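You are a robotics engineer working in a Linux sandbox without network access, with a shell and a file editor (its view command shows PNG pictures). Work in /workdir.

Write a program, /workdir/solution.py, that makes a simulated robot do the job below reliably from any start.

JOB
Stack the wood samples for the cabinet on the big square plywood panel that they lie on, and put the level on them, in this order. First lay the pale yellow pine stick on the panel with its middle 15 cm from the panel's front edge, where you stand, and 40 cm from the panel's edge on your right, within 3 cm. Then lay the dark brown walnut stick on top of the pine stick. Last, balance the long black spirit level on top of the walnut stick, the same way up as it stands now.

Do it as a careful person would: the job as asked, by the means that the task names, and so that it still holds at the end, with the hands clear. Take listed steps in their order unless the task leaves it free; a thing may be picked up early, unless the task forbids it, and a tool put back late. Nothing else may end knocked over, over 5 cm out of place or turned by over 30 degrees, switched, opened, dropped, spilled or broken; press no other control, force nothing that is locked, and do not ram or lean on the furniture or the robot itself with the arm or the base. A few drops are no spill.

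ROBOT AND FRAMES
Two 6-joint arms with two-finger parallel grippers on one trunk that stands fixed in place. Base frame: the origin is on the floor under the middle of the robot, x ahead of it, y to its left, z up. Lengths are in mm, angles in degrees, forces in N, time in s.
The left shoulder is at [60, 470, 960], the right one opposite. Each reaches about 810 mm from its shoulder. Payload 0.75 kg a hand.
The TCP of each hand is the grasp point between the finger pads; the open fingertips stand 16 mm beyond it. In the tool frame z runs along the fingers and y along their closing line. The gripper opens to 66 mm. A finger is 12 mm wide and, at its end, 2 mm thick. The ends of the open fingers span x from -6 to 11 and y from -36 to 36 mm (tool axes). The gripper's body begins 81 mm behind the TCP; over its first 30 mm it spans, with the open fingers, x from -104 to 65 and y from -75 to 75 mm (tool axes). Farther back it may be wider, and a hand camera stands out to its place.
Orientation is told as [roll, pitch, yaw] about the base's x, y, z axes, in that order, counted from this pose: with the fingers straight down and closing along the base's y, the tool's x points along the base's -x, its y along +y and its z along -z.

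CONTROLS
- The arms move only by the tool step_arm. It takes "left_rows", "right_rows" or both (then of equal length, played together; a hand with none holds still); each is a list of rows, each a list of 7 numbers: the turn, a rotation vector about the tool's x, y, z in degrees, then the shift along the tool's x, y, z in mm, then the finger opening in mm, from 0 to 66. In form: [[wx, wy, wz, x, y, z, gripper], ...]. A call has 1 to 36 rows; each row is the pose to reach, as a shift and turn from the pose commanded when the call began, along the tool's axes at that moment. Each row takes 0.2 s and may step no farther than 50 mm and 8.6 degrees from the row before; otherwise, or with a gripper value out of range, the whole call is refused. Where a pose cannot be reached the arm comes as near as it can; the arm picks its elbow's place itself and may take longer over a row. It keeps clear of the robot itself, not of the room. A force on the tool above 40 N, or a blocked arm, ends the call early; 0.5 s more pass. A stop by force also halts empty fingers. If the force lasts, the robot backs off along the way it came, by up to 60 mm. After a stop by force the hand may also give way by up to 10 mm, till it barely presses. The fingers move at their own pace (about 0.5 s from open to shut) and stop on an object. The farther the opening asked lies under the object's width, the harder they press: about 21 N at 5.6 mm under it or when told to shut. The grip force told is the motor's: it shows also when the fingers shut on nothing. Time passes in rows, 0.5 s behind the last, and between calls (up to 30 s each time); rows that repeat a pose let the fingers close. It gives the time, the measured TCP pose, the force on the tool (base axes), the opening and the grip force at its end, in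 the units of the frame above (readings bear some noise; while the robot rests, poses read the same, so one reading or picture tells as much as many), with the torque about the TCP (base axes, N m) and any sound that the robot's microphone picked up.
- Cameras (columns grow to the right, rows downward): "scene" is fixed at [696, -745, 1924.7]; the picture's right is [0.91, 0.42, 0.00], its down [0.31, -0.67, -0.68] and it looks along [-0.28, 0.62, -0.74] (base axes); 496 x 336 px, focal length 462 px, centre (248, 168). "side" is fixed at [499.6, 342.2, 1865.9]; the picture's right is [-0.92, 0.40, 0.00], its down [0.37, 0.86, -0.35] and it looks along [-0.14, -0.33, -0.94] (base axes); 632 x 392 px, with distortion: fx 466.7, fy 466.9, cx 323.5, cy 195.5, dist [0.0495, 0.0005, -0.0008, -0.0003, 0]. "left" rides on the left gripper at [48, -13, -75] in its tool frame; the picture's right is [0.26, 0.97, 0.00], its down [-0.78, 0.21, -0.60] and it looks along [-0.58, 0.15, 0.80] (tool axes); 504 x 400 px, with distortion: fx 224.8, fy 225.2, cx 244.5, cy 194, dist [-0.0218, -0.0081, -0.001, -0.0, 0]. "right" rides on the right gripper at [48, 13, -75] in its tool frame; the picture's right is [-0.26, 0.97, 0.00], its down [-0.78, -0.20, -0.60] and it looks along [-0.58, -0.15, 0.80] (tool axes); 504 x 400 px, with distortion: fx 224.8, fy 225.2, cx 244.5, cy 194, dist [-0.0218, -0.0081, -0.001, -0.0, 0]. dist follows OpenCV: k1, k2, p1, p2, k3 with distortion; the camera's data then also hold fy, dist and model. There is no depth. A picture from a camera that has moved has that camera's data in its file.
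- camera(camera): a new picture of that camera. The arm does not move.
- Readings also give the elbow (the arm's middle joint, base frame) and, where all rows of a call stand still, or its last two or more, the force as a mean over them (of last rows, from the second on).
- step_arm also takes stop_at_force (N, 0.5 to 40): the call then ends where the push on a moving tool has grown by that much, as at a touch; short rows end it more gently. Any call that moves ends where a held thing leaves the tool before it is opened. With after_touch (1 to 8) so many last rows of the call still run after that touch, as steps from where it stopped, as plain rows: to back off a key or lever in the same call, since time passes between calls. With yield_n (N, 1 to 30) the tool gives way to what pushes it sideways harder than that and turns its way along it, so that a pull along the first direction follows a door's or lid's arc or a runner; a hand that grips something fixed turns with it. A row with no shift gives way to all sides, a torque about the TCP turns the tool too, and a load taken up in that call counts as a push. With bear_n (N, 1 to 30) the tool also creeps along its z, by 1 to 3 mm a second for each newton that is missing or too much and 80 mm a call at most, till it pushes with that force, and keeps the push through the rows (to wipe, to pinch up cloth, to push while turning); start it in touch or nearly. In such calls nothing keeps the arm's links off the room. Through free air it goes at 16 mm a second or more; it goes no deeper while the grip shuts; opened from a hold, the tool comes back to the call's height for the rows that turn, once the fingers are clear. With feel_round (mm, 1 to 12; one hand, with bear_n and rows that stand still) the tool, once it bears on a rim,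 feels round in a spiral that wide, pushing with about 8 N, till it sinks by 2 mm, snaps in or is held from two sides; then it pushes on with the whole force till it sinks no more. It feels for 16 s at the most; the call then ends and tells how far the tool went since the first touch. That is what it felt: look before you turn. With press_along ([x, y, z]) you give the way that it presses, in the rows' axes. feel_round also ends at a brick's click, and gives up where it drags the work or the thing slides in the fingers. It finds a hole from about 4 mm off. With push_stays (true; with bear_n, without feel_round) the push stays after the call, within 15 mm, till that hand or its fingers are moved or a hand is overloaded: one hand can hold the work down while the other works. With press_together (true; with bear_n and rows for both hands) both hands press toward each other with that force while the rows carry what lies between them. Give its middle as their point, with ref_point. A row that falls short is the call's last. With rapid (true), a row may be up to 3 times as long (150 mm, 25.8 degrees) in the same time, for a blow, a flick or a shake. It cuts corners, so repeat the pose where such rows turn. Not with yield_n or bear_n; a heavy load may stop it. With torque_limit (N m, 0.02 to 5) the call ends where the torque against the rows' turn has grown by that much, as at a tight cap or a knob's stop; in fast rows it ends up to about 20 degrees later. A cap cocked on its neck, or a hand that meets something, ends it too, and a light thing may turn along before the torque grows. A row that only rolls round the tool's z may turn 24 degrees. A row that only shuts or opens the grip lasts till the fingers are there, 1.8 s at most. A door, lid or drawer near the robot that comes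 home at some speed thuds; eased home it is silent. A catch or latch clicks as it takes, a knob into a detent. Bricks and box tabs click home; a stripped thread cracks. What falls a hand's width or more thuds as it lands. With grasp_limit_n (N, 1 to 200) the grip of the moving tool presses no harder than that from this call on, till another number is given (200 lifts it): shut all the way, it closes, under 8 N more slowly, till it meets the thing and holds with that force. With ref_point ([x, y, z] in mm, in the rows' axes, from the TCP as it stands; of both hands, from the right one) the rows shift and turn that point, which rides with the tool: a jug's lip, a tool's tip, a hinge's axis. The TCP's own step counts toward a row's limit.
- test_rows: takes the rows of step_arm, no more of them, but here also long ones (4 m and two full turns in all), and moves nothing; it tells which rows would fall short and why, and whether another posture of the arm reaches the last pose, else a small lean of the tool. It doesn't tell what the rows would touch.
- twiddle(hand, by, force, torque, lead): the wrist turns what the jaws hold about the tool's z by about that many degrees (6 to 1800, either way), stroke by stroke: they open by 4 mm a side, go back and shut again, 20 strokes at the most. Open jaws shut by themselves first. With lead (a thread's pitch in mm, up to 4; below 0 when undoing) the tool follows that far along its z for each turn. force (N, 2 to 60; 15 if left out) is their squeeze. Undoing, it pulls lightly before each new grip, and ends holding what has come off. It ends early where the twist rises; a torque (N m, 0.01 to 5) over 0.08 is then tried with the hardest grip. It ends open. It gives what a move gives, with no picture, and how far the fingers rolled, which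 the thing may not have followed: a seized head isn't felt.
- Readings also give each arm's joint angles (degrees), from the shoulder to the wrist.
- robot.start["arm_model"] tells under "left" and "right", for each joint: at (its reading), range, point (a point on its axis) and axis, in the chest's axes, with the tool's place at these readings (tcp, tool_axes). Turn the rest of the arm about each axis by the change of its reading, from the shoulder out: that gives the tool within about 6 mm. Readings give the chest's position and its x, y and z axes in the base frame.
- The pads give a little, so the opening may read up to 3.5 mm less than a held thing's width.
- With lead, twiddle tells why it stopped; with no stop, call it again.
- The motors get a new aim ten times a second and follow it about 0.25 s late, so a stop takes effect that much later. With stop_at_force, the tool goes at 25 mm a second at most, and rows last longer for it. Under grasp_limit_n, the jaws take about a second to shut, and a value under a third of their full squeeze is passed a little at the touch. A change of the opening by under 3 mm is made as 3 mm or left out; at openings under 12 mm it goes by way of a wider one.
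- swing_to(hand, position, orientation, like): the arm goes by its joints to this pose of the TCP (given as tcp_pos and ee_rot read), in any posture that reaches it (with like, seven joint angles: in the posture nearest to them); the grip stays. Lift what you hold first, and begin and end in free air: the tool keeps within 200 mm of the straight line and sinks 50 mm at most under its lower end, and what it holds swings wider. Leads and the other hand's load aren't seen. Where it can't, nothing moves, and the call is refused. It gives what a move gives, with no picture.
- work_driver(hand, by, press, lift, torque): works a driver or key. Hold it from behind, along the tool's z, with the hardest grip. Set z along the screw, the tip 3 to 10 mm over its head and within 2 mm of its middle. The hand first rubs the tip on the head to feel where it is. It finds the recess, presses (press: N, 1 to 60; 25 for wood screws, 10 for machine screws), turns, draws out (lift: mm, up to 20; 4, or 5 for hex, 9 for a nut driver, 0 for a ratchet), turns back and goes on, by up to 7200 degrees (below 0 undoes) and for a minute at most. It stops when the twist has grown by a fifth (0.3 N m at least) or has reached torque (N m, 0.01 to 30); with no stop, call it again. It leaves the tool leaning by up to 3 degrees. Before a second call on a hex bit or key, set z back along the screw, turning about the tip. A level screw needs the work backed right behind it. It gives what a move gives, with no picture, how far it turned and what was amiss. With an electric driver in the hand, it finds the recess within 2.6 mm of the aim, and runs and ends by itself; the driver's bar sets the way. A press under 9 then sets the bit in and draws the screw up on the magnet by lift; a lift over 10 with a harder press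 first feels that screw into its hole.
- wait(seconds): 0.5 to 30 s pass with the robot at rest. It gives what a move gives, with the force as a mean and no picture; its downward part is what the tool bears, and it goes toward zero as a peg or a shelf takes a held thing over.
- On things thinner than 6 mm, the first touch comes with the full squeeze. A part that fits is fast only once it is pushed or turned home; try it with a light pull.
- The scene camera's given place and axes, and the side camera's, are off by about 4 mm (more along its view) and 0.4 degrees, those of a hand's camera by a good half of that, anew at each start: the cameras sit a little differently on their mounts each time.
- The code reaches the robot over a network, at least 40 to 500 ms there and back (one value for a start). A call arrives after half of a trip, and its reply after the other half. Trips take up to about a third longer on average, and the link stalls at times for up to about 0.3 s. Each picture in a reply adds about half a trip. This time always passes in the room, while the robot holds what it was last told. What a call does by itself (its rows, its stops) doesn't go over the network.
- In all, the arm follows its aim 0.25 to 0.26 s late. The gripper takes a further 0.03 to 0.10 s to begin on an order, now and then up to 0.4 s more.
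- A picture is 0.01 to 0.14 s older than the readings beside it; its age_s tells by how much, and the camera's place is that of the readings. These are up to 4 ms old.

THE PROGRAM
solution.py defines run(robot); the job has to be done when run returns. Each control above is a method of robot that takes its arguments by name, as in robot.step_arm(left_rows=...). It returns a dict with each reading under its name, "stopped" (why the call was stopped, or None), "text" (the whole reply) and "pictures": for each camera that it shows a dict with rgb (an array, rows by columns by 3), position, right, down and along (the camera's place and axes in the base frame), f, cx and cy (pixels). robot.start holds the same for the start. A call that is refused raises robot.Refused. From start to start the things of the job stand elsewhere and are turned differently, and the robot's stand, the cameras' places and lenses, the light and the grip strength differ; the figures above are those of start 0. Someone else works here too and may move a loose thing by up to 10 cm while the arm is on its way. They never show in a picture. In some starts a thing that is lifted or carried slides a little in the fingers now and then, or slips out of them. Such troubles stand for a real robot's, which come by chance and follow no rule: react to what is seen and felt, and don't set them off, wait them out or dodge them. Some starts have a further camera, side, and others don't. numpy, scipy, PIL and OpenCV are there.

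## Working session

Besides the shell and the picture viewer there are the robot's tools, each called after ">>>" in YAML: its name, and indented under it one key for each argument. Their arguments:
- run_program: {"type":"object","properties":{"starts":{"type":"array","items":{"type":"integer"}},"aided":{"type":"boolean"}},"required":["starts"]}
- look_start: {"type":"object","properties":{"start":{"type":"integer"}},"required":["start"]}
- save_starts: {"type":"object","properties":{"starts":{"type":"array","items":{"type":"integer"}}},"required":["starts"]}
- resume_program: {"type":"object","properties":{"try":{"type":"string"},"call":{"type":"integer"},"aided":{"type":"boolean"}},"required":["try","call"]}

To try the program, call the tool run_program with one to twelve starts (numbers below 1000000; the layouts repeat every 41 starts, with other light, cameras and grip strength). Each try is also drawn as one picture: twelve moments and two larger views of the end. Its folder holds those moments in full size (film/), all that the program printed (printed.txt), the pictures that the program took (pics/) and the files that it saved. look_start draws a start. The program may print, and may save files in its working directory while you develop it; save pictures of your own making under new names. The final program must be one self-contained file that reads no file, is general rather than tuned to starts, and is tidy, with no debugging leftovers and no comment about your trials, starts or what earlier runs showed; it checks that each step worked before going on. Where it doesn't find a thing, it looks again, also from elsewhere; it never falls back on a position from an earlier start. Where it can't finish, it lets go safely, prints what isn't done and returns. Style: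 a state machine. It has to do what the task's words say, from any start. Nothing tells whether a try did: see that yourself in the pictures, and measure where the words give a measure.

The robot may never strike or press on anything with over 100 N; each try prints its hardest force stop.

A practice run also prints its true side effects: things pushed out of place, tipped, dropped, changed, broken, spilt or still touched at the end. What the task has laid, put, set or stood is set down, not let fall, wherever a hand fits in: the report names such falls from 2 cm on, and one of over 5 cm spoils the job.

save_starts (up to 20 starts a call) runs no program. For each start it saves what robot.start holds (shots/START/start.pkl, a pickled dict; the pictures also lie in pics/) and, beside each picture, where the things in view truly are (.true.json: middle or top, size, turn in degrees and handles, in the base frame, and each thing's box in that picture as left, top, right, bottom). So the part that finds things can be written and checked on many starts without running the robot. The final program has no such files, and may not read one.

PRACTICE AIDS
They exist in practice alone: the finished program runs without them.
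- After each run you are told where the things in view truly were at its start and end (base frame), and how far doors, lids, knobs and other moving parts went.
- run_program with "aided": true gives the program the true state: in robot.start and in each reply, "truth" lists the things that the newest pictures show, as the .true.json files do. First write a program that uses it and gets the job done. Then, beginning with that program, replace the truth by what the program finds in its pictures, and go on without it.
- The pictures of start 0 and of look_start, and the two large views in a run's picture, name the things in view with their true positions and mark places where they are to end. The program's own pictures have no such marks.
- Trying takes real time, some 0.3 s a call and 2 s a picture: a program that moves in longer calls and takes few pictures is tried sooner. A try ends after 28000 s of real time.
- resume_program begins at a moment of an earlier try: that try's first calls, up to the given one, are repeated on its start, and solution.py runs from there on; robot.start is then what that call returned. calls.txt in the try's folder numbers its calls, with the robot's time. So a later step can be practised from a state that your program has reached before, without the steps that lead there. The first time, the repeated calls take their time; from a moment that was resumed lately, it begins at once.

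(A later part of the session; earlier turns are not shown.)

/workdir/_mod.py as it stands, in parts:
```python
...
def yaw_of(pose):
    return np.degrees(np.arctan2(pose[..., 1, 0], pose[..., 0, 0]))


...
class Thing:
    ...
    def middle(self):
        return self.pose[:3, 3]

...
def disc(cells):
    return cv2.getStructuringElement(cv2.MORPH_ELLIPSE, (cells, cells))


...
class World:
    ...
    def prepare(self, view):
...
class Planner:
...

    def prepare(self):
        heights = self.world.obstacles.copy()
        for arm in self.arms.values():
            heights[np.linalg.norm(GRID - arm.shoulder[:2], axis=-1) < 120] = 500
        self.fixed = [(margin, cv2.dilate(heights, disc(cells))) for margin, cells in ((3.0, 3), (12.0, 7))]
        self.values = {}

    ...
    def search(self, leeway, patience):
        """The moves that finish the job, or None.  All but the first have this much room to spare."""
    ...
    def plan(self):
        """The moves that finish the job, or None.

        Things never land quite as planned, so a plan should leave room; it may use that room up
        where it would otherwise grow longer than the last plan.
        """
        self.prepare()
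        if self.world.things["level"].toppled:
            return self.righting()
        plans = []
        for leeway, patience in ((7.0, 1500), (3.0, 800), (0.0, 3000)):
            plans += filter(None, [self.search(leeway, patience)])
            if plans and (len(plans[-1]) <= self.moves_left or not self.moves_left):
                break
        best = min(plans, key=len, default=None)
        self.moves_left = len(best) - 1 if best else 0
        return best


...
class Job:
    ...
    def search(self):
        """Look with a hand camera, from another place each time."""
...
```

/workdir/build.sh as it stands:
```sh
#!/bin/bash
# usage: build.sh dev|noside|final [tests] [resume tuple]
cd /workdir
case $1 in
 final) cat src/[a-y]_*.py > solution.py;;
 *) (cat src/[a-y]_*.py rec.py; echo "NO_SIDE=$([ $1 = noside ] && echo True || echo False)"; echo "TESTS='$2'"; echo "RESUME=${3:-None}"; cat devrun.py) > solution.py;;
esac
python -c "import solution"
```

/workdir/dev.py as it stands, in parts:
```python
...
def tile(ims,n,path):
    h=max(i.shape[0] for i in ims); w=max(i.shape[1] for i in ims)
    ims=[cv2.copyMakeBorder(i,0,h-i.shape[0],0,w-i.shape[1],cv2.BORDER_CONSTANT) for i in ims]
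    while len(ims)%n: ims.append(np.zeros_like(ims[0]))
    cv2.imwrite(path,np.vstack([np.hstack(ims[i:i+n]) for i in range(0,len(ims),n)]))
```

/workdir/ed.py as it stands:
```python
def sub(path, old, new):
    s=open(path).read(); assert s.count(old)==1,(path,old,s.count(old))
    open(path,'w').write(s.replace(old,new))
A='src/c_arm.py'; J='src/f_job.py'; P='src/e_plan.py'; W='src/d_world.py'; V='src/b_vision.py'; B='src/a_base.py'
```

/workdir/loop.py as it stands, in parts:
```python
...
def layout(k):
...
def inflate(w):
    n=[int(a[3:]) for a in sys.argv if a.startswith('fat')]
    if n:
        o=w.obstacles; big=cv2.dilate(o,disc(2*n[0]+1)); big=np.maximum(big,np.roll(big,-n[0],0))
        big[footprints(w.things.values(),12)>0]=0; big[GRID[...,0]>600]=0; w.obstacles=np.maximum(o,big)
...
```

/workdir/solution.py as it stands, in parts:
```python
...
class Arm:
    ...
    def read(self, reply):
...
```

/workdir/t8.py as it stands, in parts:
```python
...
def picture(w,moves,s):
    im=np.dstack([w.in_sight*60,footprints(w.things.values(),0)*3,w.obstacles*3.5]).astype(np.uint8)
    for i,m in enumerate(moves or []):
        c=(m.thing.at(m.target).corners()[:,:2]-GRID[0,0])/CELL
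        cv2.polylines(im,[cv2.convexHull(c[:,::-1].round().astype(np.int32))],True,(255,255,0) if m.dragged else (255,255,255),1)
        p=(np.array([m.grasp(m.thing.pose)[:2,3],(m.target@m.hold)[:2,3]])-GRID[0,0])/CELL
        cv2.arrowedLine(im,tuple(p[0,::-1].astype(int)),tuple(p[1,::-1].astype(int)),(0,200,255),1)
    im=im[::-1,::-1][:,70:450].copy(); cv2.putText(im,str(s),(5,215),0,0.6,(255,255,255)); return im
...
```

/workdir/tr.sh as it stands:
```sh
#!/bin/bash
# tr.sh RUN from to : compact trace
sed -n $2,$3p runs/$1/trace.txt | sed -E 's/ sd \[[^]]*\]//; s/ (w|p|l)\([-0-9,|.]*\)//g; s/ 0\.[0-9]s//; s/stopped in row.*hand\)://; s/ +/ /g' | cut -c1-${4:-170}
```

>>> run_program:
  starts: [74,75,76,79,80,81,35,72]
  aided: true

```text
start 74: the program ran to its end; ended at 640 s after 419 calls; force stops 0; side effects: none; picture: runs/036_start74/film.png
truly, at the start (base frame, mm): pine offcut middle [357.0, 128.0, 955.0], turned -90.0 degrees; square plywood panel middle [1014.0, 239.0, 926.0], turned -89.0 degrees; walnut offcut middle [406.0, -175.0, 947.0], turned -14.0 degrees; spirit level middle [601.0, -164.0, 955.0], turned 107.0 degrees; tape measure middle [450.0, 230.0, 965.0], turned -90.0 degrees
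truly, at the end (base frame, mm): pine offcut middle [407.0, -130.0, 955.0], turned -159.0 degrees; square plywood panel middle [1014.0, 239.0, 926.0], turned -89.0 degrees; walnut offcut middle [403.0, -128.0, 993.0], turned -70.0 degrees; spirit level middle [403.0, -125.0, 1031.0], turned 110.0 degrees

start 75: the program ran to its end; ended at 773 s after 429 calls; force stops 0; side effects: none; picture: runs/036_start75/film.png
truly, at the start (base frame, mm): pine offcut middle [464.0, 262.0, 955.0], turned -90.0 degrees; square plywood panel middle [1014.0, 339.0, 926.0], turned -89.0 degrees; walnut offcut middle [358.0, -196.0, 947.0], turned 117.0 degrees; spirit level middle [550.0, -20.0, 955.0], turned -90.0 degrees; tape measure middle [450.0, 330.0, 965.0], turned -90.0 degrees
truly, at the end (base frame, mm): pine offcut middle [402.0, -32.0, 955.0], turned -40.0 degrees; square plywood panel middle [1014.0, 339.0, 926.0], turned -89.0 degrees; walnut offcut middle [404.0, -32.0, 993.0], turned 51.0 degrees; spirit level middle [407.0, -32.0, 1031.0], turned -129.0 degrees; tape measure middle [450.0, 330.0, 965.0], turned -90.0 degrees

start 76: the program ran to its end; ended at 675 s after 487 calls; force stops 0; side effects: none; picture: runs/036_start76/film.png
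truly, at the start (base frame, mm): pine offcut middle [368.0, 63.0, 955.0], turned -90.0 degrees; square plywood panel middle [1064.0, 289.0, 926.0], turned -89.0 degrees; walnut offcut middle [519.0, -141.0, 947.0], turned 65.0 degrees; spirit level middle [643.0, -77.0, 955.0], turned 85.0 degrees; tape measure middle [500.0, 280.0, 965.0], turned -90.0 degrees
truly, at the end (base frame, mm): pine offcut middle [455.0, -81.0, 955.0], turned 142.0 degrees; square plywood panel middle [1064.0, 289.0, 926.0], turned -89.0 degrees; walnut offcut middle [454.0, -77.0, 993.0], turned 53.0 degrees; spirit level middle [454.0, -78.0, 1031.0], turned 54.0 degrees

start 79: the program ran to its end; ended at 657 s after 429 calls; force stops 0; side effects: none; picture: runs/036_start79/film.png
truly, at the start (base frame, mm): pine offcut middle [381.0, 249.0, 955.0], turned -90.0 degrees; square plywood panel middle [1014.0, 389.0, 926.0], turned -89.0 degrees; walnut offcut middle [440.0, -192.0, 947.0], turned -133.0 degrees; spirit level middle [605.0, -19.0, 955.0], turned 88.0 degrees; tape measure middle [450.0, 380.0, 965.0], turned -90.0 degrees
truly, at the end (base frame, mm): pine offcut middle [407.0, 17.0, 955.0], turned -180.0 degrees; square plywood panel middle [1014.0, 389.0, 926.0], turned -89.0 degrees; walnut offcut middle [409.0, 18.0, 993.0], turned -89.0 degrees; spirit level middle [409.0, 20.0, 1031.0], turned 91.0 degrees; tape measure middle [450.0, 380.0, 965.0], turned -90.0 degrees

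start 80: the program ran to its end; ended at 800 s after 596 calls; force stops 0; side effects: none; picture: runs/036_start80/film.png
truly, at the start (base frame, mm): pine offcut middle [369.0, 250.0, 955.0], turned -90.0 degrees; square plywood panel middle [1064.0, 389.0, 926.0], turned -89.0 degrees; walnut offcut middle [374.0, -200.0, 947.0], turned 58.0 degrees; spirit level middle [515.0, 63.0, 955.0], turned 37.0 degrees; tape measure middle [500.0, 380.0, 965.0], turned -90.0 degrees
truly, at the end (base frame, mm): pine offcut middle [455.0, 17.0, 955.0], turned -141.0 degrees; square plywood panel middle [1064.0, 389.0, 926.0], turned -89.0 degrees; walnut offcut middle [456.0, 14.0, 993.0], turned 130.0 degrees; spirit level middle [458.0, 11.0, 1031.0], turned 130.0 degrees; tape measure middle [502.0, 395.0, 965.0], turned -89.0 degrees

start 81: the program ran to its end; ended at 550 s after 428 calls; force stops 0; side effects: none; picture: runs/036_start81/film.png
truly, at the start (base frame, mm): pine offcut middle [436.0, 205.0, 955.0], turned -90.0 degrees; square plywood panel middle [1014.0, 389.0, 926.0], turned -89.0 degrees; walnut offcut middle [327.0, -144.0, 947.0], turned -27.0 degrees; spirit level middle [584.0, 8.0, 955.0], turned 95.0 degrees; tape measure middle [450.0, 380.0, 965.0], turned -90.0 degrees
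truly, at the end (base frame, mm): pine offcut middle [405.0, 14.0, 955.0], turned 180.0 degrees; square plywood panel middle [1014.0, 389.0, 926.0], turned -89.0 degrees; walnut offcut middle [398.0, 13.0, 993.0], turned -85.0 degrees; spirit level middle [397.0, 12.0, 1031.0], turned 94.0 degrees; tape measure middle [450.0, 380.0, 965.0], turned -90.0 degrees

start 35: the program ran to its end; ended at 802 s after 514 calls; force stops 0; side effects: none; picture: runs/036_start35/film.png
truly, at the start (base frame, mm): pine offcut middle [368.0, 63.0, 955.0], turned -90.0 degrees; square plywood panel middle [1064.0, 289.0, 926.0], turned -89.0 degrees; walnut offcut middle [519.0, -141.0, 947.0], turned 65.0 degrees; spirit level middle [643.0, -77.0, 955.0], turned 85.0 degrees; tape measure middle [500.0, 280.0, 965.0], turned -90.0 degrees
truly, at the end (base frame, mm): pine offcut middle [455.0, -79.0, 955.0], turned 131.0 degrees; square plywood panel middle [1064.0, 289.0, 926.0], turned -89.0 degrees; walnut offcut middle [454.0, -74.0, 993.0], turned 44.0 degrees; spirit level middle [455.0, -71.0, 1031.0], turned 44.0 degrees

start 72: the program ran to its end; ended at 755 s after 592 calls; force stops 0; side effects: none; picture: runs/036_start72/film.png
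truly, at the start (base frame, mm): pine offcut middle [402.0, 307.0, 955.0], turned -90.0 degrees; square plywood panel middle [1064.0, 389.0, 926.0], turned -89.0 degrees; walnut offcut middle [400.0, -116.0, 947.0], turned -5.0 degrees; spirit level middle [521.0, 108.0, 955.0], turned 41.0 degrees; tape measure middle [500.0, 380.0, 965.0], turned -90.0 degrees
truly, at the end (base frame, mm): pine offcut middle [452.0, 19.0, 955.0], turned 180.0 degrees; square plywood panel middle [1064.0, 389.0, 926.0], turned -89.0 degrees; walnut offcut middle [452.0, 12.0, 993.0], turned 89.0 degrees; spirit level middle [452.0, 9.0, 1031.0], turned -91.0 degrees; tape measure middle [500.0, 380.0, 965.0], turned -90.0 degrees
```

```bash
cd /workdir && export OMP_NUM_THREADS=1 && python t36.py 036 | cut -c1-230; for d in runs/036_*; do echo $d $(grep -c TEST $d/trace.txt) $(tail -1 $d/trace.txt); grep UPSET $d/trace.txt | grep -v test: | cut -c1-120; done
```

```text
start35 R RIGHT+1 s0 p0 r-18 err [-8.5 7.1 5.5 -1.0 -3.6 1.9] z 956.0 w 50.3 20.9 F 11.4 -> 47.7 19.3 F 16.7 [('958.0', '20')] [('957.0', '16'), ('955.0', '0')] => ['0.0'] 
start35 R RIGHT-1 s-36 p12 r18 err [-3.1 1.2 -0.5 -3.1 -3.1 0.0] z 963.0 w 50.3 21.1 F 5.0 -> 46.2 16.4 F 10.0 [('958.0', '28')] [('944.0', '90'), ('944.0', '90')] => ['90.0'] 
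start35 R RIGHT-1 s-36 p12 r18 err [-3.1 1.1 -0.4 -3.0 -3.2 0.0] z 963.6 w 50.0 21.0 F 12.9 -> 46.6 18.2 F 9.0 [('958.0', '24')] [('957.0', '14'), ('955.0', '0')] => ['0.0'] 
start72 L RIGHT+1 s0 p12 r-18 err [ -0.8 9.5 -10.3 -2.0 -0.4 -3.1] z 959.6 w 48.8 20.7 F 6.7 -> 46.6 20.1 F 14.2 [('968.0', '16')] [('944.0', '90'), ('944.0', '90')] => ['90.0'] 
start72 L RIGHT+1 s0 p12 r-18 err [-10.0 10.3 -8.8 -3.2 0.0 -2.6] z 958.8 w 48.8 21.2 F 3.0 -> 46.2 19.9 F 10.3 [('970.0', '18')] [('944.0', '90'), ('944.0', '90')] => ['90.0'] 
start72 L RIGHT+1 s-36 p12 r-18 err [-15.6 9.3 -8.7 -0.6 -0.1 -3.0] z 960.8 w 49.6 20.8 F 6.8 -> 46.2 18.8 F 11.5 [('964.0', '23')] [('944.0', '90'), ('944.0', '90')] => ['90.0'] 
start72 L RIGHT+1 s0 p12 r-18 err [-7.1 9.6 -1.0 1.4 2.1 -4.3] z 960.1 w 50.3 20.9 F 14.4 -> 47.0 18.9 F 9.3 [('958.0', '21')] [('957.0', '13'), ('955.0', '0')] => ['0.0'] 
start72 L RIGHT-1 s0 p12 r18 err [-2.1 9.5 3.4 2.3 1.9 -3.3] z 954.4 w 50.0 20.8 F 9.7 -> 47.0 19.1 F 19.1 [('962.0', '18')] [('957.0', '10'), ('955.0', '0')] => ['0.0'] 
start74 R RIGHT+1 s0 p0 r-18 err [-12.4 1.6 -6.1 5.7 1.9 -4.3] z 963.5 w 49.8 31.8 F 12.2 -> 46.5 28.8 F 9.0 [('958.0', '22')] [('957.0', '10'), ('955.0', '0')] => ['0.0'] 
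start74 R RIGHT-1 s0 p12 r18 err [-4.5 0.3 3.2 5.0 1.0 -3.9] z 953.9 w 49.6 31.3 F 6.2 -> 46.5 30.1 F 17.4 [('958.0', '19')] [('957.0', '11'), ('955.0', '0')] => ['0.0'] 
start75 R RIGHT+1 s0 p0 r-18 err [-7.2 1.8 2.5 -0.3 -1.4 0.8] z 955.4 w 50.4 33.2 F 9.5 -> 47.0 28.9 F 9.5 [('958.0', '20')] [('957.0', '13'), ('955.0', '0')] => ['0.0'] 
start75 R RIGHT-1 s0 p0 r18 err [-6.4 -3.5 2.3 -1.8 -1.7 0.3] z 958.7 w 50.1 33.4 F 11.9 -> 46.9 29.8 F 10.5 [('958.0', '21')] [('957.0', '13'), ('955.0', '0')] => ['0.0'] 
start76 R RIGHT+1 s0 p0 r-18 err [-6.2 2.6 4.2 -0.7 -3.6 1.8] z 956.5 w 50.2 29.7 F 15.0 -> 47.6 28.8 F 15.8 [('958.0', '19')] [('957.0', '13'), ('955.0', '0')] => ['0.0'] 
start76 R RIGHT-1 s0 p0 r18 err [ 0.7 -1.4 -3.2 -2.6 -3.7 0.6] z 962.0 w 50.2 30.2 F 10.6 -> 47.6 30.0 F 13.5 [('958.0', '20')] [('957.0', '13'), ('955.0', '0')] => ['0.0'] 
start79 R RIGHT+1 s0 p0 r-18 err [-4.2 2.4 -1.1 0.2 -0.1 4.5] z 955.9 w 50.4 21.2 F 5.5 -> 46.0 20.1 F 15.5 [('958.0', '29')] [('944.0', '90'), ('944.0', '90')] => ['90.0'] 
start79 R RIGHT+1 s0 p0 r-18 err [-2.9 3.4 -1.6 -0.2 -0.4 4.6] z 956.7 w 50.1 21.2 F 8.2 -> 46.7 18.4 F 11.8 [('958.0', '22')] [('957.0', '12'), ('955.0', '0')] => ['0.0'] 
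start79 R RIGHT+1 s0 p0 r-18 err [-2.3 3.8 -1.6 -0.2 -0.2 4.5] z 957.4 w 50.1 21.1 F 1.1 -> 46.0 18.4 F 19.0 [('958.0', '26')] [('957.0', '12'), ('955.0', '0')] => ['0.0'] 
start80 L RIGHT+1 s-18 p0 r-18 err [-7.0 7.3 1.9 0.6 0.4 2.2] z 957.4 w 49.7 32.1 F 3.8 -> 47.2 31.0 F 14.4 [('958.0', '18')] [('957.0', '12'), ('955.0', '0')] => ['0.0'] 
start80 L RIGHT+1 s0 p0 r-18 err [-8.0 8.4 1.4 0.4 0.2 2.2] z 957.7 w 49.7 31.8 F 6.7 -> 47.6 31.6 F 14.4 [('957.0', '16')] [('957.0', '11'), ('955.0', '0')] => ['0.0'] 
start81 L RIGHT+1 s0 p0 r-18 err [-4.2 -1.7 -3.5 3.5 -1.6 0.4] z 962.0 w 49.6 24.7 F 1.9 -> 47.1 23.4 F 12.4 [('958.0', '18')] [('957.0', '11'), ('955.0', '0')] => ['0.0'] 
start81 L RIGHT+1 s0 p0 r-18 err [-3.6 -1.3 -4.5 3.2 -1.4 0.4] z 962.4 w 49.6 24.6 F 1.1 -> 47.3 23.9 F 16.3 [('987.0', '20')] [('944.0', '90'), ('944.0', '90')] => ['90.0'] 
start81 L RIGHT+1 s0 p12 r-18 err [-5.0 -2.3 -5.1 3.1 -0.8 0.5] z 963.9 w 49.5 24.5 F 7.8 -> 47.3 24.3 F 12.4 [('958.0', '17')] [('957.0', '10'), ('955.0', '0')] => ['0.0'] 
runs/036_start35 2 END moves 12 upsets 2
runs/036_start72 2 END moves 13 upsets 2
runs/036_start74 2 END moves 11 upsets 2
runs/036_start75 2 END moves 11 upsets 2
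runs/036_start76 2 END moves 11 upsets 2
runs/036_start79 2 END moves 11 upsets 2
runs/036_start80 2 END moves 14 upsets 2
runs/036_start81 2 END moves 11 upsets 2
```

```bash
cd /workdir && n=$(grep -n "987.0\] tilt 20" runs/036_start81/trace.txt | head -1 | cut -d: -f1); ./tr.sh 036_start81 $((n-22)) $((n+8)) 150; echo; n=$(grep -n "968.0\] tilt 16" runs/036_start72/trace.txt | head -1 | cut -d: -f1); ./tr.sh 036_start72 $((n-26)) $((n+8)) 150
```

```text
 #270 t351 l n3 g66 [440.5, 218.7, 1025.1] [-21.1, 0.8, -58.1] F [23.4, -10.0, 6.0] w 65.8 0.1 
 LOOK[31] [] err [-3.3 -3.1 -5.3 2.9 -1.3 0.6] TRUTH p(407,18,955|269.0 t0.0) w(407,20,993|-91.0 t0.0) l(410,206,944|123.0 t90.0)
 #274 t354 l n4 g66 [425.2, 212.7, 988.4] [-20.5, -1.6, -58.0] F [19.4, -9.4, 3.5] w 65.8 0.0 
 LOOK[32] [] err [-3.6 -1.3 -4.5 3.2 -1.4 0.4] TRUTH p(407,18,955|269.0 t0.0) w(407,20,993|-91.0 t0.0) l(410,206,944|123.0 t90.0)
GRASP 
 #276 t356 l n3 g66 [422.5, 207.4, 976.4] [-20.7, -2.2, -57.5] F [16.5, -8.0, 2.4] w 65.8 0.1 
 #277 t357 l n5 g66 [418.5, 204.5, 963.4] [-20.7, -2.3, -57.3] F [14.5, -6.3, 3.3] w 65.8 0.1 
 #278 t359 l n3 g66 [419.3, 204.0, 962.5] [-20.5, -2.6, -57.3] F [12.4, -5.4, 2.8] w 65.8 0.0 
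 #279 t360 l n3 g66 [419.3, 204.1, 961.5] [-20.3, -2.9, -57.3] F [15.1, -6.9, 8.9] w 65.5 0.0 
 #280 t361 l n2 g66 [419.2, 204.1, 961.6] [-20.3, -3.0, -57.3] F [9.0, -4.0, 2.5] w 65.6 0.0 
 #281 t362 l n4 g0 [418.4, 203.6, 962.4] [-20.6, -3.0, -57.3] F [6.1, -2.2, 1.1] w 49.6 24.6 
STAND_UP 
 #282 t364 l n5 g0 [416.5, 204.5, 972.6] [-21.0, -1.9, -57.5] F [-7.5, 3.2, -10.7] w 47.8 20.7 
 #283 t365 l n3 g0 [418.9, 203.9, 976.7] [-20.8, -2.4, -57.5] F [-3.9, 0.8, -12.5] w 47.8 19.9 
 #284 t368 l n10 g0 [407.5, 195.4, 985.5] [5.7, -1.4, -57.2] F [16.3, -12.5, -1.7] w 47.3 25.0 
 #285 t371 l n10 g0 [392.2, 186.6, 987.6] [32.6, -2.2, -57.3] F [10.4, -15.9, -3.0] w 47.3 25.4 
 #286 t373 l n10 g0 [378.0, 179.2, 998.2] [59.0, -4.5, -57.2] F [0.3, 2.1, 0.3] w 47.3 24.8 
 #287 t375 l n5 g0 [382.0, 181.2, 989.4] [60.2, -3.4, -56.9] F [-0.9, 6.1, 4.6] w 47.3 24.7 
 #288 t376 l n4 g0 [382.1, 181.1, 989.4] [59.9, -3.1, -56.8] F [-2.4, 15.3, 7.2] w 47.3 24.5 
 #289 t378 l n3 g0 [382.1, 181.1, 989.2] [59.9, -2.5, -57.0] F [0.2, 13.7, 12.0] w 47.3 25.1 
SET_DOWN [ 0.4 23.4 -0.5 0.8 0.7 0.8]
 #290 t379 l n3 g0 [381.7, 180.9, 989.2] [60.0, -2.3, -57.1] F [6.4, 9.5, 16.3] w 47.3 23.9 
 true [395.0, 186.0, 987.0] tilt 20 yaw 119.0 [932.0, 1042.0]
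RELEASE [ 0.3 23.3 -0.0 0.9 0.6 0.5]
 #292 t380 l n4 g66 [369.7, 173.3, 971.9] [58.0, 0.8, -58.6] F [0.2, -0.7, 4.7] w 66.0 0.2 
 true [390.0, 186.0, 944.0] tilt 90 yaw 138.0 [932.0, 956.0]
 #294 t383 l n9 g66 [336.7, 153.5, 986.6] [58.3, 1.5, -59.0] F [-1.6, 11.5, -2.6] w 66.0 0.1 
 true [390.0, 186.0, 944.0] tilt 90 yaw 138.0 [932.0, 956.0]
 #296 t385 l n5 g66 [336.8, 151.0, 1003.6] [58.7, 3.1, -59.1] F [1.0, -0.1, -7.5] w 66.0 0.0 
 true [390.0, 186.0, 944.0] tilt 90 yaw 138.0 [932.0, 956.0]
 #298 t386 l n3 g66 [336.2, 152.6, 1017.0] [58.2, 1.5, -59.2] F [2.5, -6.0, -5.0] w 66.0 0.1 

 #226 t273 l n2 g66 [467.0, 719.9, 965.2] [-16.2, -11.1, 6.8] F [17.6, 15.3, 3.3] w 65.9 0.0 
 #227 t274 l n3 g66 [468.3, 719.1, 963.2] [-16.0, -11.3, 6.8] F [15.8, 15.2, 3.4] w 65.9 0.0 
 #228 t275 l n3 g66 [467.4, 718.7, 959.8] [-15.9, -11.4, 6.9] F [15.4, 12.6, 5.1] w 65.9 0.1 
 #229 t276 l n3 g66 [468.2, 719.4, 959.4] [-15.7, -11.6, 7.0] F [13.2, 12.2, 6.3] w 65.5 0.1 
 #230 t277 l n3 g66 [468.3, 719.6, 959.3] [-15.6, -11.9, 6.9] F [12.2, 11.3, 9.3] w 65.1 0.0 
 #231 t278 l n2 g66 [468.2, 719.4, 959.4] [-15.6, -11.9, 6.9] F [9.5, 7.8, 4.3] w 65.5 0.0 
 #232 t280 l n4 g0 [468.4, 719.1, 959.6] [-15.8, -12.1, 6.9] F [11.3, 9.7, 6.7] w 48.8 20.7 
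STAND_UP 
 #233 t282 l n5 g0 [463.9, 718.3, 966.6] [-16.4, -10.7, 6.8] F [-6.8, -6.8, -12.0] w 47.0 17.3 
 #234 t283 l n4 g0 [469.2, 719.2, 975.2] [-15.8, -11.3, 7.3] F [-5.7, -3.2, -13.6] w 47.0 17.2 
 #235 t286 l n10 g0 [469.5, 704.0, 984.0] [11.0, -11.6, 1.2] F [19.9, 10.6, 0.2] w 46.6 20.7 
 #236 t288 l n10 g0 [468.6, 687.8, 985.3] [38.0, -9.7, -3.7] F [17.9, 5.7, -5.0] w 46.6 20.8 
 #237 t291 l n11 g0 [467.1, 671.6, 992.5] [65.3, -6.5, -7.0] F [1.7, 1.4, 1.6] w 46.6 20.7 
 #238 t292 l n4 g0 [466.4, 671.8, 980.3] [65.1, -4.9, -7.1] F [0.5, -1.0, 0.9] w 46.6 20.4 
SET_DOWN [-1.9 18.2 1.5 0.6 0.1 0.2]
 #239 t294 l n3 g0 [467.1, 671.2, 974.8] [64.9, -4.7, -6.9] F [-0.9, 0.2, 2.2] w 46.6 20.3 
 true [477.0, 681.0, 978.0] tilt 17 yaw -1.0 [946.0, 1009.0]
 #241 t295 l n3 g0 [468.2, 668.8, 970.5] [64.7, -4.6, -7.0] F [-5.8, -0.5, -0.2] w 46.6 20.9 
 true [478.0, 678.0, 973.0] tilt 17 yaw -1.0 [941.0, 1006.0]
 #243 t296 l n3 g0 [469.2, 668.9, 967.0] [64.7, -4.7, -7.0] F [-2.1, -2.6, 2.0] w 46.6 20.1 
 true [479.0, 678.0, 970.0] tilt 17 yaw -1.0 [938.0, 1002.0]
 #245 t297 l n3 g0 [470.3, 669.7, 964.0] [64.8, -5.0, -7.1] F [3.1, -0.8, 2.4] w 46.6 20.5 
 true [480.0, 679.0, 967.0] tilt 17 yaw -1.0 [936.0, 998.0]
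 #247 t299 l n3 g0 [471.1, 669.7, 964.3] [65.1, -5.0, -7.3] F [0.0, -3.3, 7.9] w 46.6 20.6 
 true [481.0, 679.0, 967.0] tilt 17 yaw -1.0 [937.0, 998.0]
 #249 t300 l n3 g0 [471.7, 670.0, 964.5] [65.4, -5.1, -7.6] F [-0.8, -3.6, 14.2] w 46.6 20.1 
 true [482.0, 679.0, 968.0] tilt 16 yaw -1.0 [938.0, 998.0]
RELEASE [ 3.5 2.3 0.6 0.9 -0.4 0.3]
 #251 t302 l n4 g66 [472.4, 669.9, 964.8] [65.6, -5.1, -7.8] F [-0.7, -4.3, 11.9] w 65.9 0.1 
 true [482.0, 705.0, 944.0] tilt 90 yaw -1.0 [932.0, 956.0]
 #253 t304 l n9 g66 [464.2, 632.6, 967.3] [65.1, -3.9, -7.6] F [15.5, 1.2, -5.3] w 65.9 0.0 
 true [482.0, 705.0, 944.0] tilt 90 yaw -1.0 [932.0, 956.0]
 #255 t306 l n5 g66 [460.3, 632.2, 992.3] [65.0, -2.9, -7.6] F [-3.0, 1.7, -9.0] w 65.9 0.1 
 true [482.0, 705.0, 944.0] tilt 90 yaw -1.0 [932.0, 956.0]
INSPECT 
```

```bash
cd /workdir && export OMP_NUM_THREADS=1 && cp -r src src_bak036 && time timeout 570 python loop.py 0-40,1040-1079 fat2; ./build.sh noside "shift"
```

```text
1040 base 17 NONE 0 moves 151s
1079 base 8 NONE 0 moves 1s
ok 79 of 81 moves 4.71 time 7.5 rolled 0.52 drags 1.62
real	5m10.633s
user	10m7.747s
sys	0m4.423s
```

```bash
cd /workdir && export OMP_NUM_THREADS=1 && python - fat2 <<'E'
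from loop import *
ims=[]
for k in (1040,1079):
    w=layout(k); inflate(w); print(k,{n:(t.middle[:2].round(),round(float(yaw_of(t.pose)))) for n,t in w.things.items()},w.goal)
    ims.append(cv2.resize(picture(w,[],k),None,fx=2,fy=2,interpolation=0))
tile(ims,2,'v/a.png')
E
```

```text
1040 {'level': (array([518., -25.]), -18), 'pine': (array([529., 207.]), 0), 'walnut': (array([ 478., -159.]), 106)} [458.8 -80.3 932. ]
1079 {'level': (array([550., 104.]), 10), 'pine': (array([584., 357.]), 1), 'walnut': (array([ 620., -117.]), 124)} [502.   72.6 932.1]
```

View /workdir/v/a.png

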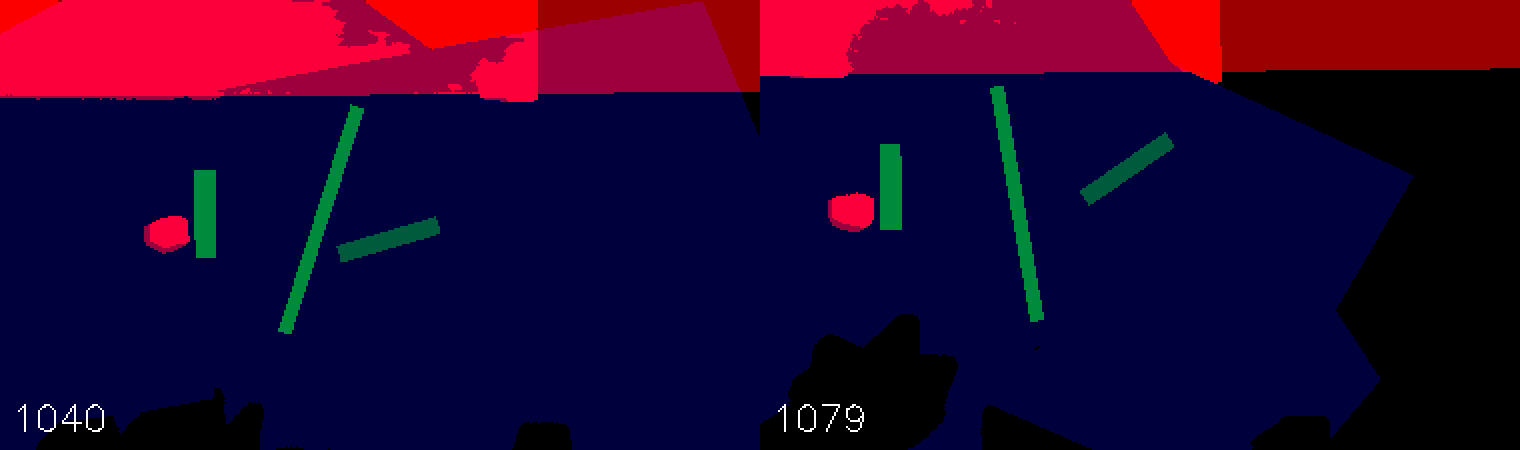

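```bash
cd /workdir && export OMP_NUM_THREADS=1 && python - <<'E'
from ed import *
sub(P,"""    def prepare(self):
        heights = self.world.obstacles.copy()
""","""    def prepare(self, trim=0):
        \"\"\"Map what stays where it is, trimmed by so many cells all round.\"\"\"
        heights = cv2.erode(self.world.obstacles, disc(2 * trim + 1))
""")
sub(P,"""        best = min(plans, key=len, default=None)
""","""        if not plans:  # with their shadows, obstacles look larger than they are
            self.prepare(trim=2)
            plans += filter(None, [self.search(0.0, 1500)])
        best = min(plans, key=len, default=None)
""")
E
time timeout 570 python loop.py 1040,1079 fat2 v;  ./build.sh noside "shift"
```

```text
1040
    17
    ok
    w R drag s-72 p0 r0 o62/62 ->(482,-330,105) z0 c1.0 [6] 137s
    l L drag s-206 p18 r0 o54/54 ->(339,68,-89) z0 c1.2 [5] 121s
    p L drag s-69 p24 r0 o57/66 ->(445,-30,-89) z0 c2.8 [4] 143s
    p R lift s0 p24 r0 o66/66 ->(458,-80,50) z42 c1.4 [3] 1s
    l L lift s0 p0 r0 o54/54 ->(339,118,-89) z42 c1.0 [3] 1s
    w R lift s0 p24 r0 o62/62 ->(454,-82,49) z88 c1.4 [2] 1s
    l R lift s-36 p34 r0 o54/54 ->(455,-81,48) z118 c1.8 [1] 1s
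1079
    8
    NONE
ok 1 of 2 moves 7.00 time 202.6 rolled 0.00 drags 3.00
real	6m44.013s
user	6m42.818s
sys	0m3.317s
```

>>> run_program:
  starts: [47,56,57,64,75,77,49,72,51,59,73,34]
  aided: true

```text
start 47: the program ran to its end; ended at 317 s after 232 calls; force stops 0; side effects: none; picture: runs/037_start47/film.png
truly, at the start (base frame, mm): pine offcut middle [529.0, 195.0, 955.0], turned -90.0 degrees; square plywood panel middle [1114.0, 339.0, 926.0], turned -89.0 degrees; walnut offcut middle [490.0, -250.0, 947.0], turned 164.0 degrees; spirit level middle [553.0, 23.0, 955.0], turned -169.0 degrees
truly, at the end (base frame, mm): pine offcut middle [505.0, -33.0, 955.0], turned 110.0 degrees; square plywood panel middle [1114.0, 339.0, 926.0], turned -89.0 degrees; walnut offcut middle [505.0, -31.0, 993.0], turned -159.0 degrees; spirit level middle [504.0, -31.0, 1031.0], turned -159.0 degrees

start 56: the program ran to its end; ended at 316 s after 231 calls; force stops 0; side effects: none; picture: runs/037_start56/film.png
truly, at the start (base frame, mm): pine offcut middle [502.0, 102.0, 955.0], turned -90.0 degrees; square plywood panel middle [1114.0, 239.0, 926.0], turned -89.0 degrees; walnut offcut middle [594.0, -257.0, 947.0], turned 93.0 degrees; spirit level middle [532.0, -190.0, 955.0], turned 87.0 degrees; tape measure middle [550.0, 230.0, 965.0], turned -90.0 degrees
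truly, at the end (base frame, mm): pine offcut middle [503.0, -129.0, 955.0], turned 130.0 degrees; square plywood panel middle [1114.0, 239.0, 926.0], turned -89.0 degrees; walnut offcut middle [503.0, -124.0, 993.0], turned 39.0 degrees; spirit level middle [503.0, -124.0, 1031.0], turned 40.0 degrees

start 57: the program ran to its end; ended at 419 s after 290 calls; force stops 0; side effects: none; picture: runs/037_start57/film.png
truly, at the start (base frame, mm): pine offcut middle [574.0, 220.0, 955.0], turned -90.0 degrees; square plywood panel middle [1114.0, 339.0, 926.0], turned -89.0 degrees; walnut offcut middle [490.0, -233.0, 947.0], turned 6.0 degrees; spirit level middle [576.0, -25.0, 955.0], turned 145.0 degrees
truly, at the end (base frame, mm): pine offcut middle [503.0, -30.0, 955.0], turned 139.0 degrees; square plywood panel middle [1114.0, 339.0, 926.0], turned -89.0 degrees; walnut offcut middle [507.0, -30.0, 993.0], turned 49.0 degrees; spirit level middle [508.0, -34.0, 1031.0], turned 46.0 degrees

start 64: the program ran to its end; ended at 396 s after 263 calls; force stops 0; side effects: none; picture: runs/037_start64/film.png
truly, at the start (base frame, mm): pine offcut middle [479.0, 109.0, 955.0], turned -90.0 degrees; square plywood panel middle [1114.0, 239.0, 926.0], turned -89.0 degrees; walnut offcut middle [550.0, -182.0, 947.0], turned 136.0 degrees; spirit level middle [699.0, -116.0, 955.0], turned 100.0 degrees; tape measure middle [550.0, 230.0, 965.0], turned -90.0 degrees
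truly, at the end (base frame, mm): pine offcut middle [505.0, -136.0, 955.0], turned 130.0 degrees; square plywood panel middle [1114.0, 239.0, 926.0], turned -89.0 degrees; walnut offcut middle [506.0, -130.0, 993.0], turned -140.0 degrees; spirit level middle [507.0, -133.0, 1031.0], turned 39.0 degrees

start 75: the program ran to its end; ended at 478 s after 260 calls; force stops 0; side effects: none; picture: runs/037_start75/film.png
truly, at the start (base frame, mm): pine offcut middle [464.0, 262.0, 955.0], turned -90.0 degrees; square plywood panel middle [1014.0, 339.0, 926.0], turned -89.0 degrees; walnut offcut middle [358.0, -196.0, 947.0], turned 117.0 degrees; spirit level middle [550.0, -20.0, 955.0], turned -90.0 degrees; tape measure middle [450.0, 330.0, 965.0], turned -90.0 degrees
truly, at the end (base frame, mm): pine offcut middle [403.0, -31.0, 955.0], turned -39.0 degrees; square plywood panel middle [1014.0, 339.0, 926.0], turned -89.0 degrees; walnut offcut middle [406.0, -31.0, 993.0], turned 51.0 degrees; spirit level middle [408.0, -28.0, 1031.0], turned -129.0 degrees; tape measure middle [450.0, 330.0, 965.0], turned -90.0 degrees

start 77: the program ran to its end; ended at 327 s after 238 calls; force stops 0; side effects: none; picture: runs/037_start77/film.png
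truly, at the start (base frame, mm): pine offcut middle [517.0, 88.0, 955.0], turned -90.0 degrees; square plywood panel middle [1114.0, 239.0, 926.0], turned -89.0 degrees; walnut offcut middle [427.0, -179.0, 947.0], turned 129.0 degrees; spirit level middle [650.0, -120.0, 955.0], turned -90.0 degrees
truly, at the end (base frame, mm): pine offcut middle [505.0, -128.0, 955.0], turned 129.0 degrees; square plywood panel middle [1114.0, 239.0, 926.0], turned -89.0 degrees; walnut offcut middle [505.0, -128.0, 993.0], turned -141.0 degrees; spirit level middle [506.0, -127.0, 1031.0], turned -141.0 degrees

start 49: the program ran to its end; ended at 376 s after 258 calls; force stops 0; side effects: none; picture: runs/037_start49/film.png
truly, at the start (base frame, mm): pine offcut middle [495.0, 142.0, 955.0], turned -90.0 degrees; square plywood panel middle [1114.0, 439.0, 926.0], turned -89.0 degrees; walnut offcut middle [461.0, -108.0, 947.0], turned -32.0 degrees; spirit level middle [687.0, 176.0, 955.0], turned 77.0 degrees; tape measure middle [550.0, 430.0, 965.0], turned -90.0 degrees
truly, at the end (base frame, mm): pine offcut middle [501.0, 62.0, 955.0], turned -140.0 degrees; square plywood panel middle [1114.0, 439.0, 926.0], turned -89.0 degrees; walnut offcut middle [501.0, 66.0, 993.0], turned -50.0 degrees; spirit level middle [501.0, 65.0, 1031.0], turned 131.0 degrees; tape measure middle [550.0, 430.0, 965.0], turned -90.0 degrees

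start 72: the program ran to its end; ended at 266 s after 205 calls; force stops 0; side effects: none; picture: runs/037_start72/film.png
truly, at the start (base frame, mm): pine offcut middle [402.0, 307.0, 955.0], turned -90.0 degrees; square plywood panel middle [1064.0, 389.0, 926.0], turned -89.0 degrees; walnut offcut middle [400.0, -116.0, 947.0], turned -5.0 degrees; spirit level middle [521.0, 108.0, 955.0], turned 41.0 degrees; tape measure middle [500.0, 380.0, 965.0], turned -90.0 degrees
truly, at the end (base frame, mm): pine offcut middle [453.0, 15.0, 955.0], turned -180.0 degrees; square plywood panel middle [1064.0, 389.0, 926.0], turned -89.0 degrees; walnut offcut middle [453.0, 18.0, 993.0], turned 90.0 degrees; spirit level middle [448.0, 15.0, 1031.0], turned 89.0 degrees; tape measure middle [500.0, 380.0, 965.0], turned -90.0 degrees

start 51: the program ran to its end; ended at 301 s after 187 calls; force stops 0; side effects: none; picture: runs/037_start51/film.png
truly, at the start (base frame, mm): pine offcut middle [371.0, 258.0, 955.0], turned -90.0 degrees; square plywood panel middle [1014.0, 339.0, 926.0], turned -89.0 degrees; walnut offcut middle [343.0, -215.0, 947.0], turned 54.0 degrees; spirit level middle [576.0, 7.0, 955.0], turned 101.0 degrees; tape measure middle [450.0, 330.0, 965.0], turned -90.0 degrees
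truly, at the end (base frame, mm): pine offcut middle [409.0, -35.0, 955.0], turned -159.0 degrees; square plywood panel middle [1014.0, 339.0, 926.0], turned -89.0 degrees; walnut offcut middle [408.0, -33.0, 993.0], turned 112.0 degrees; spirit level middle [409.0, -32.0, 1031.0], turned 113.0 degrees; tape measure middle [450.0, 330.0, 965.0], turned -90.0 degrees

start 59: the program ran to its end; ended at 329 s after 219 calls; force stops 0; side effects: none; picture: runs/037_start59/film.png
truly, at the start (base frame, mm): pine offcut middle [509.0, 258.0, 955.0], turned -90.0 degrees; square plywood panel middle [1014.0, 339.0, 926.0], turned -89.0 degrees; walnut offcut middle [359.0, -87.0, 947.0], turned -61.0 degrees; spirit level middle [517.0, -49.0, 955.0], turned -89.0 degrees; tape measure middle [450.0, 330.0, 965.0], turned -90.0 degrees
truly, at the end (base frame, mm): pine offcut middle [405.0, -29.0, 955.0], turned 140.0 degrees; square plywood panel middle [1014.0, 339.0, 926.0], turned -89.0 degrees; walnut offcut middle [405.0, -29.0, 993.0], turned -129.0 degrees; spirit level middle [407.0, -27.0, 1031.0], turned -128.0 degrees; tape measure middle [450.0, 330.0, 965.0], turned -90.0 degrees

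start 73: the program ran to its end; ended at 275 s after 199 calls; force stops 0; side effects: none; picture: runs/037_start73/film.png
truly, at the start (base frame, mm): pine offcut middle [403.0, 259.0, 955.0], turned -90.0 degrees; square plywood panel middle [1014.0, 339.0, 926.0], turned -89.0 degrees; walnut offcut middle [364.0, -219.0, 947.0], turned 145.0 degrees; spirit level middle [589.0, -72.0, 955.0], turned -74.0 degrees; tape measure middle [450.0, 330.0, 965.0], turned -90.0 degrees
truly, at the end (base frame, mm): pine offcut middle [403.0, -34.0, 955.0], turned -179.0 degrees; square plywood panel middle [1014.0, 339.0, 926.0], turned -89.0 degrees; walnut offcut middle [403.0, -33.0, 993.0], turned 91.0 degrees; spirit level middle [403.0, -32.0, 1031.0], turned -89.0 degrees; tape measure middle [450.0, 330.0, 965.0], turned -90.0 degrees

start 34: the program ran to its end; ended at 308 s after 227 calls; force stops 0; side effects: none; picture: runs/037_start34/film.png
truly, at the start (base frame, mm): pine offcut middle [464.0, 262.0, 955.0], turned -90.0 degrees; square plywood panel middle [1014.0, 339.0, 926.0], turned -89.0 degrees; walnut offcut middle [358.0, -196.0, 947.0], turned 117.0 degrees; spirit level middle [550.0, -20.0, 955.0], turned -90.0 degrees; tape measure middle [450.0, 330.0, 965.0], turned -90.0 degrees
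truly, at the end (base frame, mm): pine offcut middle [405.0, -31.0, 955.0], turned -39.0 degrees; square plywood panel middle [1014.0, 339.0, 926.0], turned -89.0 degrees; walnut offcut middle [405.0, -30.0, 993.0], turned 51.0 degrees; spirit level middle [405.0, -32.0, 1031.0], turned -129.0 degrees; tape measure middle [450.0, 330.0, 965.0], turned -90.0 degrees
```

```bash
cd /workdir && export OMP_NUM_THREADS=1 && for d in runs/037_*; do echo $d shifts $(grep -c TEST $d/trace.txt) $(tail -1 $d/trace.txt) $(grep "^ PLAN" $d/trace.txt | tr -dc '0-9. \n' | sort -n | tail -1); grep UPSET $d/trace.txt | grep -v "was not where" | cut -c1-120; done; ./build.sh final; wc -l solution.py; awk 'length>120' solution.py; grep -n -i "open(\|pickle\|truth\|debug\|trial\|start [0-9]" solution.py; grep -n "print(" solution.py; python - <<'E'
import ast,re
s=open('/workdir/solution.py').read(); t=ast.parse(s)
names=[n.name for n in ast.walk(t) if isinstance(n,(ast.FunctionDef,ast.ClassDef))]+[x.id for n in t.body if isinstance(n,ast.Assign) for x in ast.walk(n.targets[0]) if isinstance(x,ast.Name)]
print([n for n in names if len(re.findall(r'\b'+n+r'\b',s))<2])
for f in ast.walk(t):
    if isinstance(f,ast.FunctionDef):
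        st={x.id for x in ast.walk(f) if isinstance(x,ast.Name) and isinstance(x.ctx,ast.Store)}|{a.arg for a in f.args.args}
        ld={x.id for x in ast.walk(f) if isinstance(x,ast.Name) and isinstance(x.ctx,ast.Load)}
        u=st-ld-{'_','self'}
        if u: print(f.name,u)
E
```

```text
runs/037_start34 shifts 3 END moves 8 upsets 3 5.3
runs/037_start47 shifts 3 END moves 8 upsets 3 2.4
runs/037_start49 shifts 3 END moves 8 upsets 3 1.7
runs/037_start51 shifts 3 END moves 7 upsets 3 1.2
runs/037_start56 shifts 2 END moves 7 upsets 2 1.2
runs/037_start57 shifts 3 END moves 8 upsets 2 13.5
runs/037_start59 shifts 2 END moves 6 upsets 1 3.3
runs/037_start64 shifts 3 END moves 8 upsets 2 2.1
runs/037_start72 shifts 3 END moves 7 upsets 3 1.3
runs/037_start73 shifts 3 END moves 7 upsets 3 1.0
UPSET the fingers did not get round the pine
runs/037_start75 shifts 2 END moves 9 upsets 4 2.2
UPSET the right arm stopped: stopped in row 3 (right hand): the held thing left the tool; the commanded pose is now the 
UPSET the right arm stopped: stopped in row 4 (right hand): the held thing left the tool; the commanded pose is now the 
runs/037_start77 shifts 3 END moves 8 upsets 2 1.1
1905 solution.py
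1900:        print(f"Not done: {'; '.join(STEPS[done:])}. The last trouble was that {self.trouble}.")
['approach', 'stand_up', 'drag', 'lift', 'line_up', 'set_down', 'release', 'recover', 'inspect', 'give_up']
```

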